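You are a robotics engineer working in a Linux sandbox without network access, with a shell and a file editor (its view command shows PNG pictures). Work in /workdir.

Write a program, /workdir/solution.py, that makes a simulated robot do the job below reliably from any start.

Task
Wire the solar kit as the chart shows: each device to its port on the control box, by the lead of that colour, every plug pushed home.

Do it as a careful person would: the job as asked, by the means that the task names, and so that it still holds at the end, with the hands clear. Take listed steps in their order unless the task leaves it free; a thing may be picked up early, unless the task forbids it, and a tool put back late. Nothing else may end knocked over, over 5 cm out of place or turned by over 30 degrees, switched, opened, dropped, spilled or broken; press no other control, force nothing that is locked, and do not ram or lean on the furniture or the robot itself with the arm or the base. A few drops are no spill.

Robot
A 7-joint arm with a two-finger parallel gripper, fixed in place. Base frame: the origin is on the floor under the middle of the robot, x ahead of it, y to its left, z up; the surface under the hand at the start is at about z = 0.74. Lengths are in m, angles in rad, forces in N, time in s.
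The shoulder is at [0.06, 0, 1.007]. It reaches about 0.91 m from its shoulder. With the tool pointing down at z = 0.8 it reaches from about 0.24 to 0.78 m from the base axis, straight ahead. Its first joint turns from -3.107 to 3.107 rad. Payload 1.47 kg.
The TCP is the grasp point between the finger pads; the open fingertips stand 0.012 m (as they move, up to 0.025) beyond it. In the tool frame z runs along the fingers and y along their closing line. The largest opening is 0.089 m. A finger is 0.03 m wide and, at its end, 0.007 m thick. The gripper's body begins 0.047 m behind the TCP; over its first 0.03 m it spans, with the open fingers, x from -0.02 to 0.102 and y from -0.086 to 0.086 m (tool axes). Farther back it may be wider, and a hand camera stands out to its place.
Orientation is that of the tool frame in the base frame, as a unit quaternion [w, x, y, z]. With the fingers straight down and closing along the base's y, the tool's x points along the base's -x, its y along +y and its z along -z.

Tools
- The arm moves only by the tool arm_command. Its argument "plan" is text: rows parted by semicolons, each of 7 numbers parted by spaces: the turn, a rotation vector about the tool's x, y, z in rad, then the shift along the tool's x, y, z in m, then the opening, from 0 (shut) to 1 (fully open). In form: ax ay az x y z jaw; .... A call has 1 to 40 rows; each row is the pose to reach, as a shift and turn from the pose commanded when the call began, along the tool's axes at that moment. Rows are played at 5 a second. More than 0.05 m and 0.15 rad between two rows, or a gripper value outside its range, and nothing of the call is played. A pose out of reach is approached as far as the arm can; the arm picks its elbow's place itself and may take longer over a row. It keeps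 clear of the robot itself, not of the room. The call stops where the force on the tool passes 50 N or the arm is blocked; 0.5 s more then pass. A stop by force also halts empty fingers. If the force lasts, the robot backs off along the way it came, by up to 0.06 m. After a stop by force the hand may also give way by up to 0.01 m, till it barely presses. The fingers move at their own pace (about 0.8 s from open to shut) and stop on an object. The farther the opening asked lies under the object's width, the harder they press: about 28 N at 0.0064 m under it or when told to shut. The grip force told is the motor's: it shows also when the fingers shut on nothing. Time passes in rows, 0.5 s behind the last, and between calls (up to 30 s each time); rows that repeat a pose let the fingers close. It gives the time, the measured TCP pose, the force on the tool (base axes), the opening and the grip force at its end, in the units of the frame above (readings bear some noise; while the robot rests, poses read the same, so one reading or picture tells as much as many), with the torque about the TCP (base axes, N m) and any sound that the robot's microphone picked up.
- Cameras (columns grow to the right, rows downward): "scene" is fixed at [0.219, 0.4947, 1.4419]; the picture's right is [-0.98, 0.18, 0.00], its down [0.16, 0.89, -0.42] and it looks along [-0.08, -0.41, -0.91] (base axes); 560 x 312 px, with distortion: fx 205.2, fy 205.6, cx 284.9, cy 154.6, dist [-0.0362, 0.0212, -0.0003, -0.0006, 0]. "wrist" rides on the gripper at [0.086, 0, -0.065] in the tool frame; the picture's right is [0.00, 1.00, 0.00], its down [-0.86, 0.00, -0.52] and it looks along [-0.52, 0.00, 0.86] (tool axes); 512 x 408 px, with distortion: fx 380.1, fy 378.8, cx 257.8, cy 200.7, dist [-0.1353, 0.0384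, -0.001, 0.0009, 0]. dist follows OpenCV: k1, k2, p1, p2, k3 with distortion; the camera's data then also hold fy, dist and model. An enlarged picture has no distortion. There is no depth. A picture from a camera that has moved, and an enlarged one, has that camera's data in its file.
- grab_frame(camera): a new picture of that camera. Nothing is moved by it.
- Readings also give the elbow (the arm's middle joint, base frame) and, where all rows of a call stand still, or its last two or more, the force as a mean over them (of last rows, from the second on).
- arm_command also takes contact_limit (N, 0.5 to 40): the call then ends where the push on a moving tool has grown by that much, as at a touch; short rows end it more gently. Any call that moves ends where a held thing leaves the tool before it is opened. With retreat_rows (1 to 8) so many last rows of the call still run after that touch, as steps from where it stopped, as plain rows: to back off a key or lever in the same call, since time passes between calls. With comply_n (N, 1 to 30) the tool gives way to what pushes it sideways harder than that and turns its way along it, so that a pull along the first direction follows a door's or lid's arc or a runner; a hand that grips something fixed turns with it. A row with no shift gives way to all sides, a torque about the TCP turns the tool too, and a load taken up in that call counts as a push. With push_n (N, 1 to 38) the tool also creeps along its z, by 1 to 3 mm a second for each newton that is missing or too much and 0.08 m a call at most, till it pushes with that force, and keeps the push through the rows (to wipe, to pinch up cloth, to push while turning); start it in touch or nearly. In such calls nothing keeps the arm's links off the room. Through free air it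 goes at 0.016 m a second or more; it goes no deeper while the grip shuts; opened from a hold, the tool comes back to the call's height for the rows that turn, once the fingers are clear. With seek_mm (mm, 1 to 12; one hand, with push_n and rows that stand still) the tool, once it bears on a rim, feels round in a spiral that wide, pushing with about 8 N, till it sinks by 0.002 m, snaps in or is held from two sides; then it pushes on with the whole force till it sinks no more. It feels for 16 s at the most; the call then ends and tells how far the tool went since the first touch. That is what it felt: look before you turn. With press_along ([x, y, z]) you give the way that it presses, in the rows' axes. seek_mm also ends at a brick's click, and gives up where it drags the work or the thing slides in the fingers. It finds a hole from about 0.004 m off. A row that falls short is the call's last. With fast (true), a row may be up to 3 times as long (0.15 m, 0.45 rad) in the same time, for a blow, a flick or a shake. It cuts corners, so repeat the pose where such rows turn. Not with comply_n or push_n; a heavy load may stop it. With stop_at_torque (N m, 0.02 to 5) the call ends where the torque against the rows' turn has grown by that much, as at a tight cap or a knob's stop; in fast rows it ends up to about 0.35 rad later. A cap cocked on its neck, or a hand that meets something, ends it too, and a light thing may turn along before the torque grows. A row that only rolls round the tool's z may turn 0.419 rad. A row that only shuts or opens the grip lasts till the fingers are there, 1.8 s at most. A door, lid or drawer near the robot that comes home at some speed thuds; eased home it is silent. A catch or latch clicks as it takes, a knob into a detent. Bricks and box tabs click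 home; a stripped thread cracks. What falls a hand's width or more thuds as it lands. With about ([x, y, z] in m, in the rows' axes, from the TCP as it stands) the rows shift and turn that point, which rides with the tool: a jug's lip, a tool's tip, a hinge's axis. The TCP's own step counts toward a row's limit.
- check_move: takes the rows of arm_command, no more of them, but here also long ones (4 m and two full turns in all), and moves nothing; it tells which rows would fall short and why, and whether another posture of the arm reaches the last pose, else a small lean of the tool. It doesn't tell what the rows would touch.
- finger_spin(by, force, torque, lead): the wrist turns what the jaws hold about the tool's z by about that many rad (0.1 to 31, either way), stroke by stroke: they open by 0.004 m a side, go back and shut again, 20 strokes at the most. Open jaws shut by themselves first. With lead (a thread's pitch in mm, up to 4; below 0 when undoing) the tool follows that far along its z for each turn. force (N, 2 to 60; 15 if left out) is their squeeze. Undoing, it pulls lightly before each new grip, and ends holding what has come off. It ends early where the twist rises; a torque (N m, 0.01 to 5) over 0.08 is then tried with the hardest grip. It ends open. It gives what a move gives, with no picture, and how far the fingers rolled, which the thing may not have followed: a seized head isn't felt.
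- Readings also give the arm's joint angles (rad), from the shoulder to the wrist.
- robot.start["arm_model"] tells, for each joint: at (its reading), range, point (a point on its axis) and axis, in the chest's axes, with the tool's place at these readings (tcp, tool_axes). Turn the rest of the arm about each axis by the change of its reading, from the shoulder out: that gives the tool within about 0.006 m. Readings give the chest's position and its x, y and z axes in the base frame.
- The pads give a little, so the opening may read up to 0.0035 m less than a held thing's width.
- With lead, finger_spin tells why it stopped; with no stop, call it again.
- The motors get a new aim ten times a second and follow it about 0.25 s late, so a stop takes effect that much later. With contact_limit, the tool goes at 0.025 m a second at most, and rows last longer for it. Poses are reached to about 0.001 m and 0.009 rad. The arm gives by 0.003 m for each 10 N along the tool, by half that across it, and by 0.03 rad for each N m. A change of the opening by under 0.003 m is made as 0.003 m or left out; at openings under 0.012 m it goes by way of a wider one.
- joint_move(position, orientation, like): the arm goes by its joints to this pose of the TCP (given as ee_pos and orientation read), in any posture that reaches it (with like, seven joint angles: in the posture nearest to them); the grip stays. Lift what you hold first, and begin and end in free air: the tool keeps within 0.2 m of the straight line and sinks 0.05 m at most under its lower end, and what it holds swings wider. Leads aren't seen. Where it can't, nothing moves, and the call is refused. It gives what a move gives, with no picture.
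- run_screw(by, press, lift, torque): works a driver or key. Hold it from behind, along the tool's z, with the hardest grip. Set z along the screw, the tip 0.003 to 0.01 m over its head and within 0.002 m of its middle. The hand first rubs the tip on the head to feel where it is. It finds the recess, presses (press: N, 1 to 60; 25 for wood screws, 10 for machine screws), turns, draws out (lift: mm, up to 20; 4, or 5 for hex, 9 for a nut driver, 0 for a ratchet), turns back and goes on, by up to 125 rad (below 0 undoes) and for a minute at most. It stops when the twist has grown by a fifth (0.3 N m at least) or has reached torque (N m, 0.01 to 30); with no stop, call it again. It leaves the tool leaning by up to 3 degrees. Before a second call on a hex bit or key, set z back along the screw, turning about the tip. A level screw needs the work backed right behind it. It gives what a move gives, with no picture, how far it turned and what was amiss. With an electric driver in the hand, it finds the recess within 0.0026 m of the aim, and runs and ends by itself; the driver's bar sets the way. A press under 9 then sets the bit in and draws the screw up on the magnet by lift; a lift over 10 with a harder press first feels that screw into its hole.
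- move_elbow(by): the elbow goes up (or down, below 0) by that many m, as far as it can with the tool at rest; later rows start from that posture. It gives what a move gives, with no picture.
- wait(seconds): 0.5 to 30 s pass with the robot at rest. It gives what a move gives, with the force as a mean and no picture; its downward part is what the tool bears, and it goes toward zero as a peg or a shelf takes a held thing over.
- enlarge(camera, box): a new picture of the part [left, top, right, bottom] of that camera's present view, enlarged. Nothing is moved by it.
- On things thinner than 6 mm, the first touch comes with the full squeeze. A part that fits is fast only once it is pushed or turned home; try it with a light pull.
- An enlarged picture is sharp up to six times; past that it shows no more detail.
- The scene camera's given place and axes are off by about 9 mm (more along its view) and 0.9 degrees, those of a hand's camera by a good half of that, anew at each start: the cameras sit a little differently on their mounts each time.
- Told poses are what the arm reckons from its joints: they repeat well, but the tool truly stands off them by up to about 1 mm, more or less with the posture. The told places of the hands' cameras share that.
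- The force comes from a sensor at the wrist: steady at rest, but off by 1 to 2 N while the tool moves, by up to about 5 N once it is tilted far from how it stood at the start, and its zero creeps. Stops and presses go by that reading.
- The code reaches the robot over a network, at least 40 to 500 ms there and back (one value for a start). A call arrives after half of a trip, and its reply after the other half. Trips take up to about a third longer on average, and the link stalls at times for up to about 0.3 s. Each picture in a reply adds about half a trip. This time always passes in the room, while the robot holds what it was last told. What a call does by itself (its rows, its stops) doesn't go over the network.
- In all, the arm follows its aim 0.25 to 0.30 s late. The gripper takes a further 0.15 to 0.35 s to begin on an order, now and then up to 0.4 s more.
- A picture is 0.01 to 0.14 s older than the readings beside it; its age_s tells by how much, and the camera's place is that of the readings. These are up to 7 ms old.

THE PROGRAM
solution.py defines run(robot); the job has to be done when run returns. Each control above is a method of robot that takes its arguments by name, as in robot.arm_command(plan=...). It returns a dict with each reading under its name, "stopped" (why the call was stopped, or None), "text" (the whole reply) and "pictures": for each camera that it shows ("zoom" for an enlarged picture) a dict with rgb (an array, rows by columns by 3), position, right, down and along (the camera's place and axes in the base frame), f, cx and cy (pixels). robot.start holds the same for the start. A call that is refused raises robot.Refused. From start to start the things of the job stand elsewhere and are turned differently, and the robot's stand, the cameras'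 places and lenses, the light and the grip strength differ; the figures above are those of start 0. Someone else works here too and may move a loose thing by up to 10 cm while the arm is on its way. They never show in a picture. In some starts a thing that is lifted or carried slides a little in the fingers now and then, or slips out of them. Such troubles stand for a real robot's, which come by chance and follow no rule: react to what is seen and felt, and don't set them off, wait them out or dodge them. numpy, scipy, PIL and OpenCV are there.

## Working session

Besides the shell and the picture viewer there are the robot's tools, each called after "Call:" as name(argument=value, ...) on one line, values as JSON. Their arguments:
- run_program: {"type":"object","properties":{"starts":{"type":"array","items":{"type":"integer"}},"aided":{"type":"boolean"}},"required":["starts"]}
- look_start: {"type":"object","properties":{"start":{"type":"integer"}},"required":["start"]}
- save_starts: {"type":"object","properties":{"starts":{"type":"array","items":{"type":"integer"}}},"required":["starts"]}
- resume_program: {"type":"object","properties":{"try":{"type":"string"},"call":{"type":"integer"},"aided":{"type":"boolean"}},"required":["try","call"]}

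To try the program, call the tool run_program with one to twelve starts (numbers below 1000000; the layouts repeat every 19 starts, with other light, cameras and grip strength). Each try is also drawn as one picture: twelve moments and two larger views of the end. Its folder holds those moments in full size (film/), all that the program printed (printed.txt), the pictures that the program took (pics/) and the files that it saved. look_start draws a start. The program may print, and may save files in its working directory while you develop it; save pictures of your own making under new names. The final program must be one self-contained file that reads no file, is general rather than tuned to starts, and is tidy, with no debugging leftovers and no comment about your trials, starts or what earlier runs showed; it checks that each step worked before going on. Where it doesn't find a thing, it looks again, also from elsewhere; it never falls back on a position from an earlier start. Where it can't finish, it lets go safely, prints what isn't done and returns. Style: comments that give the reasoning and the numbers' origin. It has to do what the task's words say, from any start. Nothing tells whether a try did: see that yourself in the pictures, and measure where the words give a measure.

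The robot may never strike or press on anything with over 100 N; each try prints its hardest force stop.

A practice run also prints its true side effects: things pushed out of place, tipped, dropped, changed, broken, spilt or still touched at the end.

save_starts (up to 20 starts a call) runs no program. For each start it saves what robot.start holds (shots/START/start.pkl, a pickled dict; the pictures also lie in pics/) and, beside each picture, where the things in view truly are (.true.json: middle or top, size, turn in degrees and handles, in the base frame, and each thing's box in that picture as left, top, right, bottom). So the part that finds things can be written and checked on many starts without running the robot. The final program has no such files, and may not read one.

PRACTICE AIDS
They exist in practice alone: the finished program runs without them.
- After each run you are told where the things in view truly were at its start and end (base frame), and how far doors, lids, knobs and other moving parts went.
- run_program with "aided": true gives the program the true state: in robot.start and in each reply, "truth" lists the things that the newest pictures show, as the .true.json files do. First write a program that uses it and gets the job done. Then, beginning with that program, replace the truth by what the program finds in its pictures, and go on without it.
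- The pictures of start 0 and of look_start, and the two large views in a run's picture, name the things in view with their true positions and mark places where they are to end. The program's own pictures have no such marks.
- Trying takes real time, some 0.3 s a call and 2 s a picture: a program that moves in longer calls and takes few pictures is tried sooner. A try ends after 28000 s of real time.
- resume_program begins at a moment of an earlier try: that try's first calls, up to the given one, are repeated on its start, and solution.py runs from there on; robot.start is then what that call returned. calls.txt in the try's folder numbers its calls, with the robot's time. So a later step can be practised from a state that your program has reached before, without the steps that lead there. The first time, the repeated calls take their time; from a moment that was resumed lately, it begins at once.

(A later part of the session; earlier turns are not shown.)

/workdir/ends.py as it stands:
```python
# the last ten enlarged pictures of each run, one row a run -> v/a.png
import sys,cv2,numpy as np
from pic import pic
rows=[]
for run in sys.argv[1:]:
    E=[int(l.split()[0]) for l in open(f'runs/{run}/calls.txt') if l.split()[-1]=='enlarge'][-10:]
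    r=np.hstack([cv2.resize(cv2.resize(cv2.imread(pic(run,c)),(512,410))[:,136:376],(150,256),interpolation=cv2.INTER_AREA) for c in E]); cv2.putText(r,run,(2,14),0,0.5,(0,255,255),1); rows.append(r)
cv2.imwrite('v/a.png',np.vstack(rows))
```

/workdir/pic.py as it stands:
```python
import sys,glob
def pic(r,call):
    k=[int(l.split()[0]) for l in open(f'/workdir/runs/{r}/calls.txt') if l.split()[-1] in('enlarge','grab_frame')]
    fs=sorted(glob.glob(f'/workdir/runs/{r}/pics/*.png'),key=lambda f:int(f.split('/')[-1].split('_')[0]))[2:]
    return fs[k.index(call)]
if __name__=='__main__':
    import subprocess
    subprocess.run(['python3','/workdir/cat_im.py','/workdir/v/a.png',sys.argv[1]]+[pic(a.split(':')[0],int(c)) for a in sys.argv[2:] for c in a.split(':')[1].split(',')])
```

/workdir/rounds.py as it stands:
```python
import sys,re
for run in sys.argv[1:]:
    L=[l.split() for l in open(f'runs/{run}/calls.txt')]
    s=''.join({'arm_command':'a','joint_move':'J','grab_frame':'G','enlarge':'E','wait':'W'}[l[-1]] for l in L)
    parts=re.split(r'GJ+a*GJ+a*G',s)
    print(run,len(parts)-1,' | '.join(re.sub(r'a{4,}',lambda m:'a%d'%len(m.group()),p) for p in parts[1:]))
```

View /workdir/runs/059_start134/film.png

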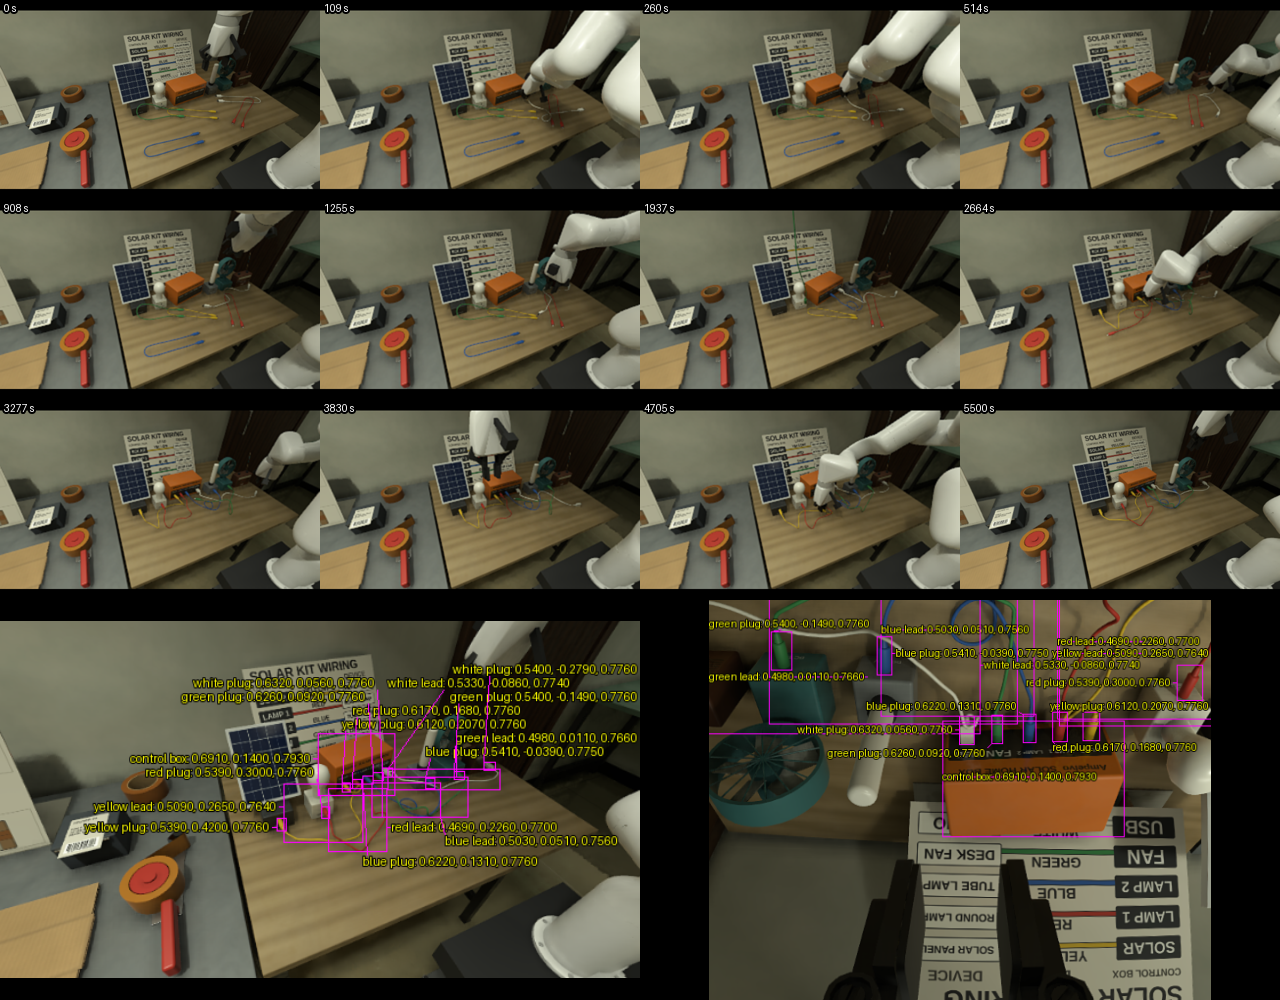

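```bash
cd /workdir && for r in 306 117 118 119; do echo "$r printed: $(cat runs/059_start$r/printed.txt)"; done; python3 rounds.py 059_start306 059_start117 059_start118 059_start119; python3 ends.py 059_start306 059_start117 059_start118 059_start119; ls -la --time-style=full-iso solution.py
```

```text
306 printed: 
117 printed: 
118 printed: 
119 printed: 
059_start306 18 aJEa6WaaEa17Ja | aJEa6Ea19Ja | aJEa6WaaEa19Ja | aJJEa7Ea20Ja | aJEa6WaaEa19Ja | aJa10Ja | aJEa6Ea19Ja | aJJa6Wa6Ja | aJJEa7Ja | aJJa5Wa6Ja | aJJEa6WaaEa18Ja | aJEa7Ea19Ja | aJJa10Ja | aJEa6WaaEa22Ja | aJJa12Ja | J | aJa9Ja | aJJEa6Ea22JJEJEJEJEJJEJEJEJEJEJEa
059_start117 12 aJJEa6WaaEa17Ja | aJJEa6Ea20JaGaJGJGaJa5Wa6Ja | aJEa6WaaEa17Ja | aJa9Ja | aJEa5Ea19Ja | aJJEa6WaaEa17Ja | aJJEa7Ea20Ja | aJa6Wa6Ja | aJJEa6WaaEa21Ja | aJJEa6Ea20Ja | aJEa6WaaEa22Ja | aJJEa6Ea17JJEJEJEJJEJEJEJEJEJEJEa
059_start118 14 aJJEa6WaaEa18Ja | aJJEa7Ea18Ja | aJEa6WaaEa16Ja | aJJa10Ja | aJJEa6Ea16Ja | aJEa6WaaEa16Ja | aJJEa7Ea19Ja | aJEa6WaaEa18JJa | aJEa6WaaEa18Ja | aJJEa7Ea24Ja | aJa5Ja | aJJa10Ja | aJa10Ja | aJEa6Ea20JJEJEJEJJEJEJEJEJEJJEJEa
059_start119 15 aJJEa6WaaEa19Ja | aJJEa7Ea21Ja | aJEa6WaaEa15JJa | aJEa6Ea21JJa | aJEa6WaaEa19Ja | aJJa9Ja | aJJa9Ja | aJJa9Ja | aJEa6Ea21Ja | aJJEa6WaaEa17Ja | aJEa6WaaEa56Ja | aJJEa6Ea19Ja | aJJa10Ja | aJa10Ja | aJJEa6Ea18JJEJEJEJEJEJEJEJEJJEJEa
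-rw-r--r-- 1 agent agent 98733 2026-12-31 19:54:53.115624295 +0000 solution.py
```

View /workdir/v/a.png

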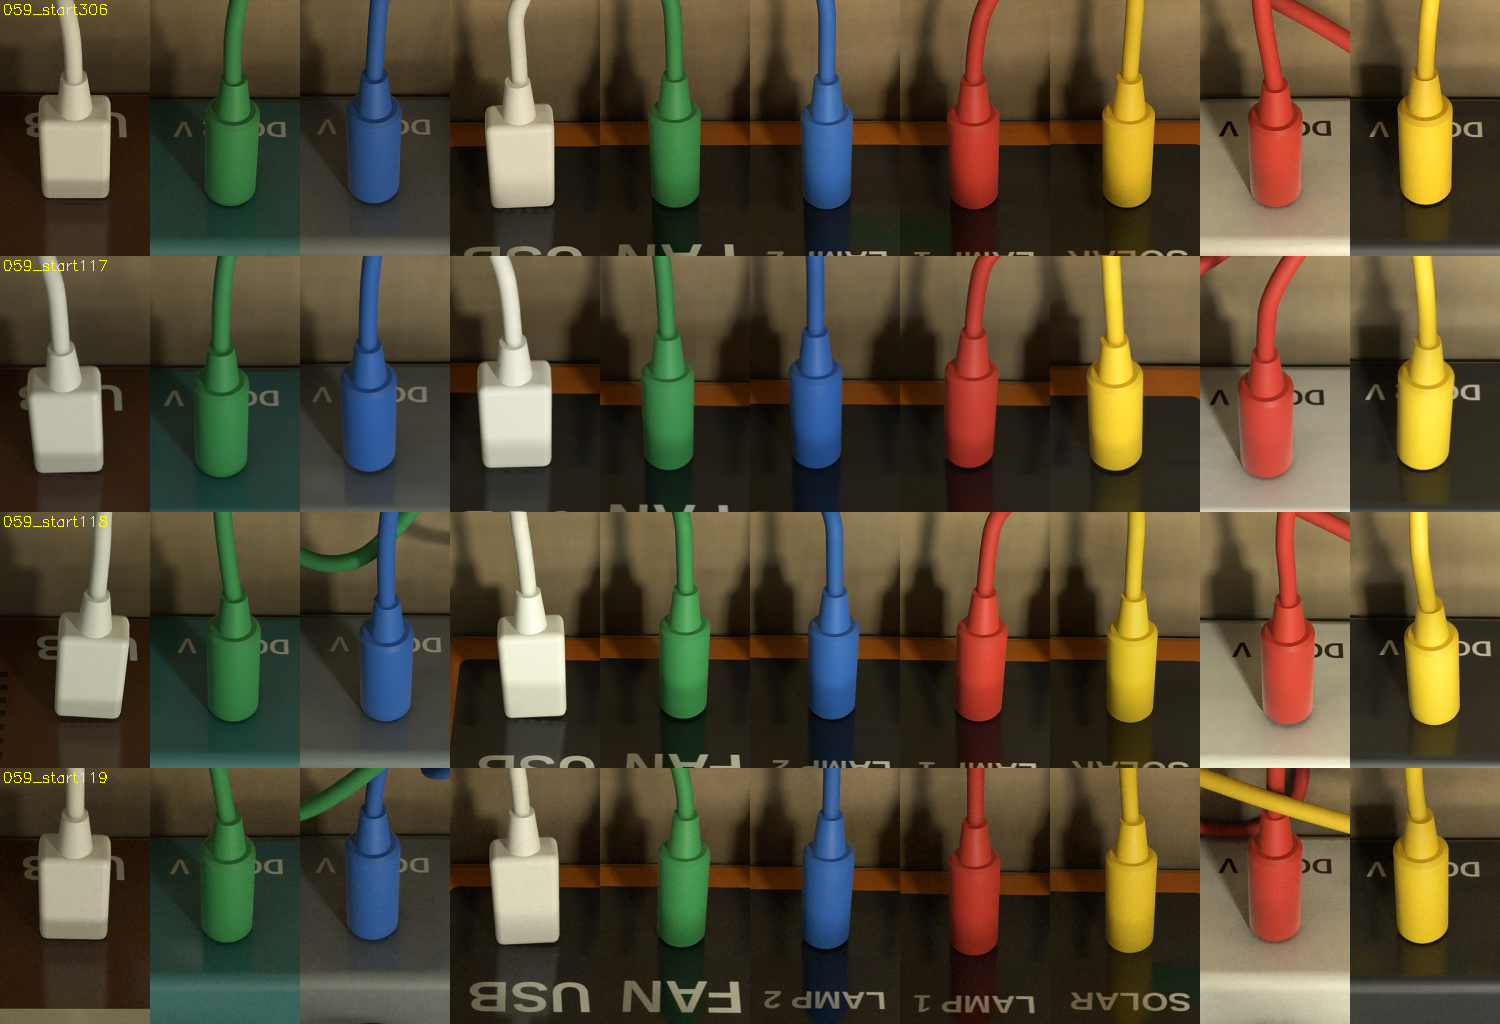

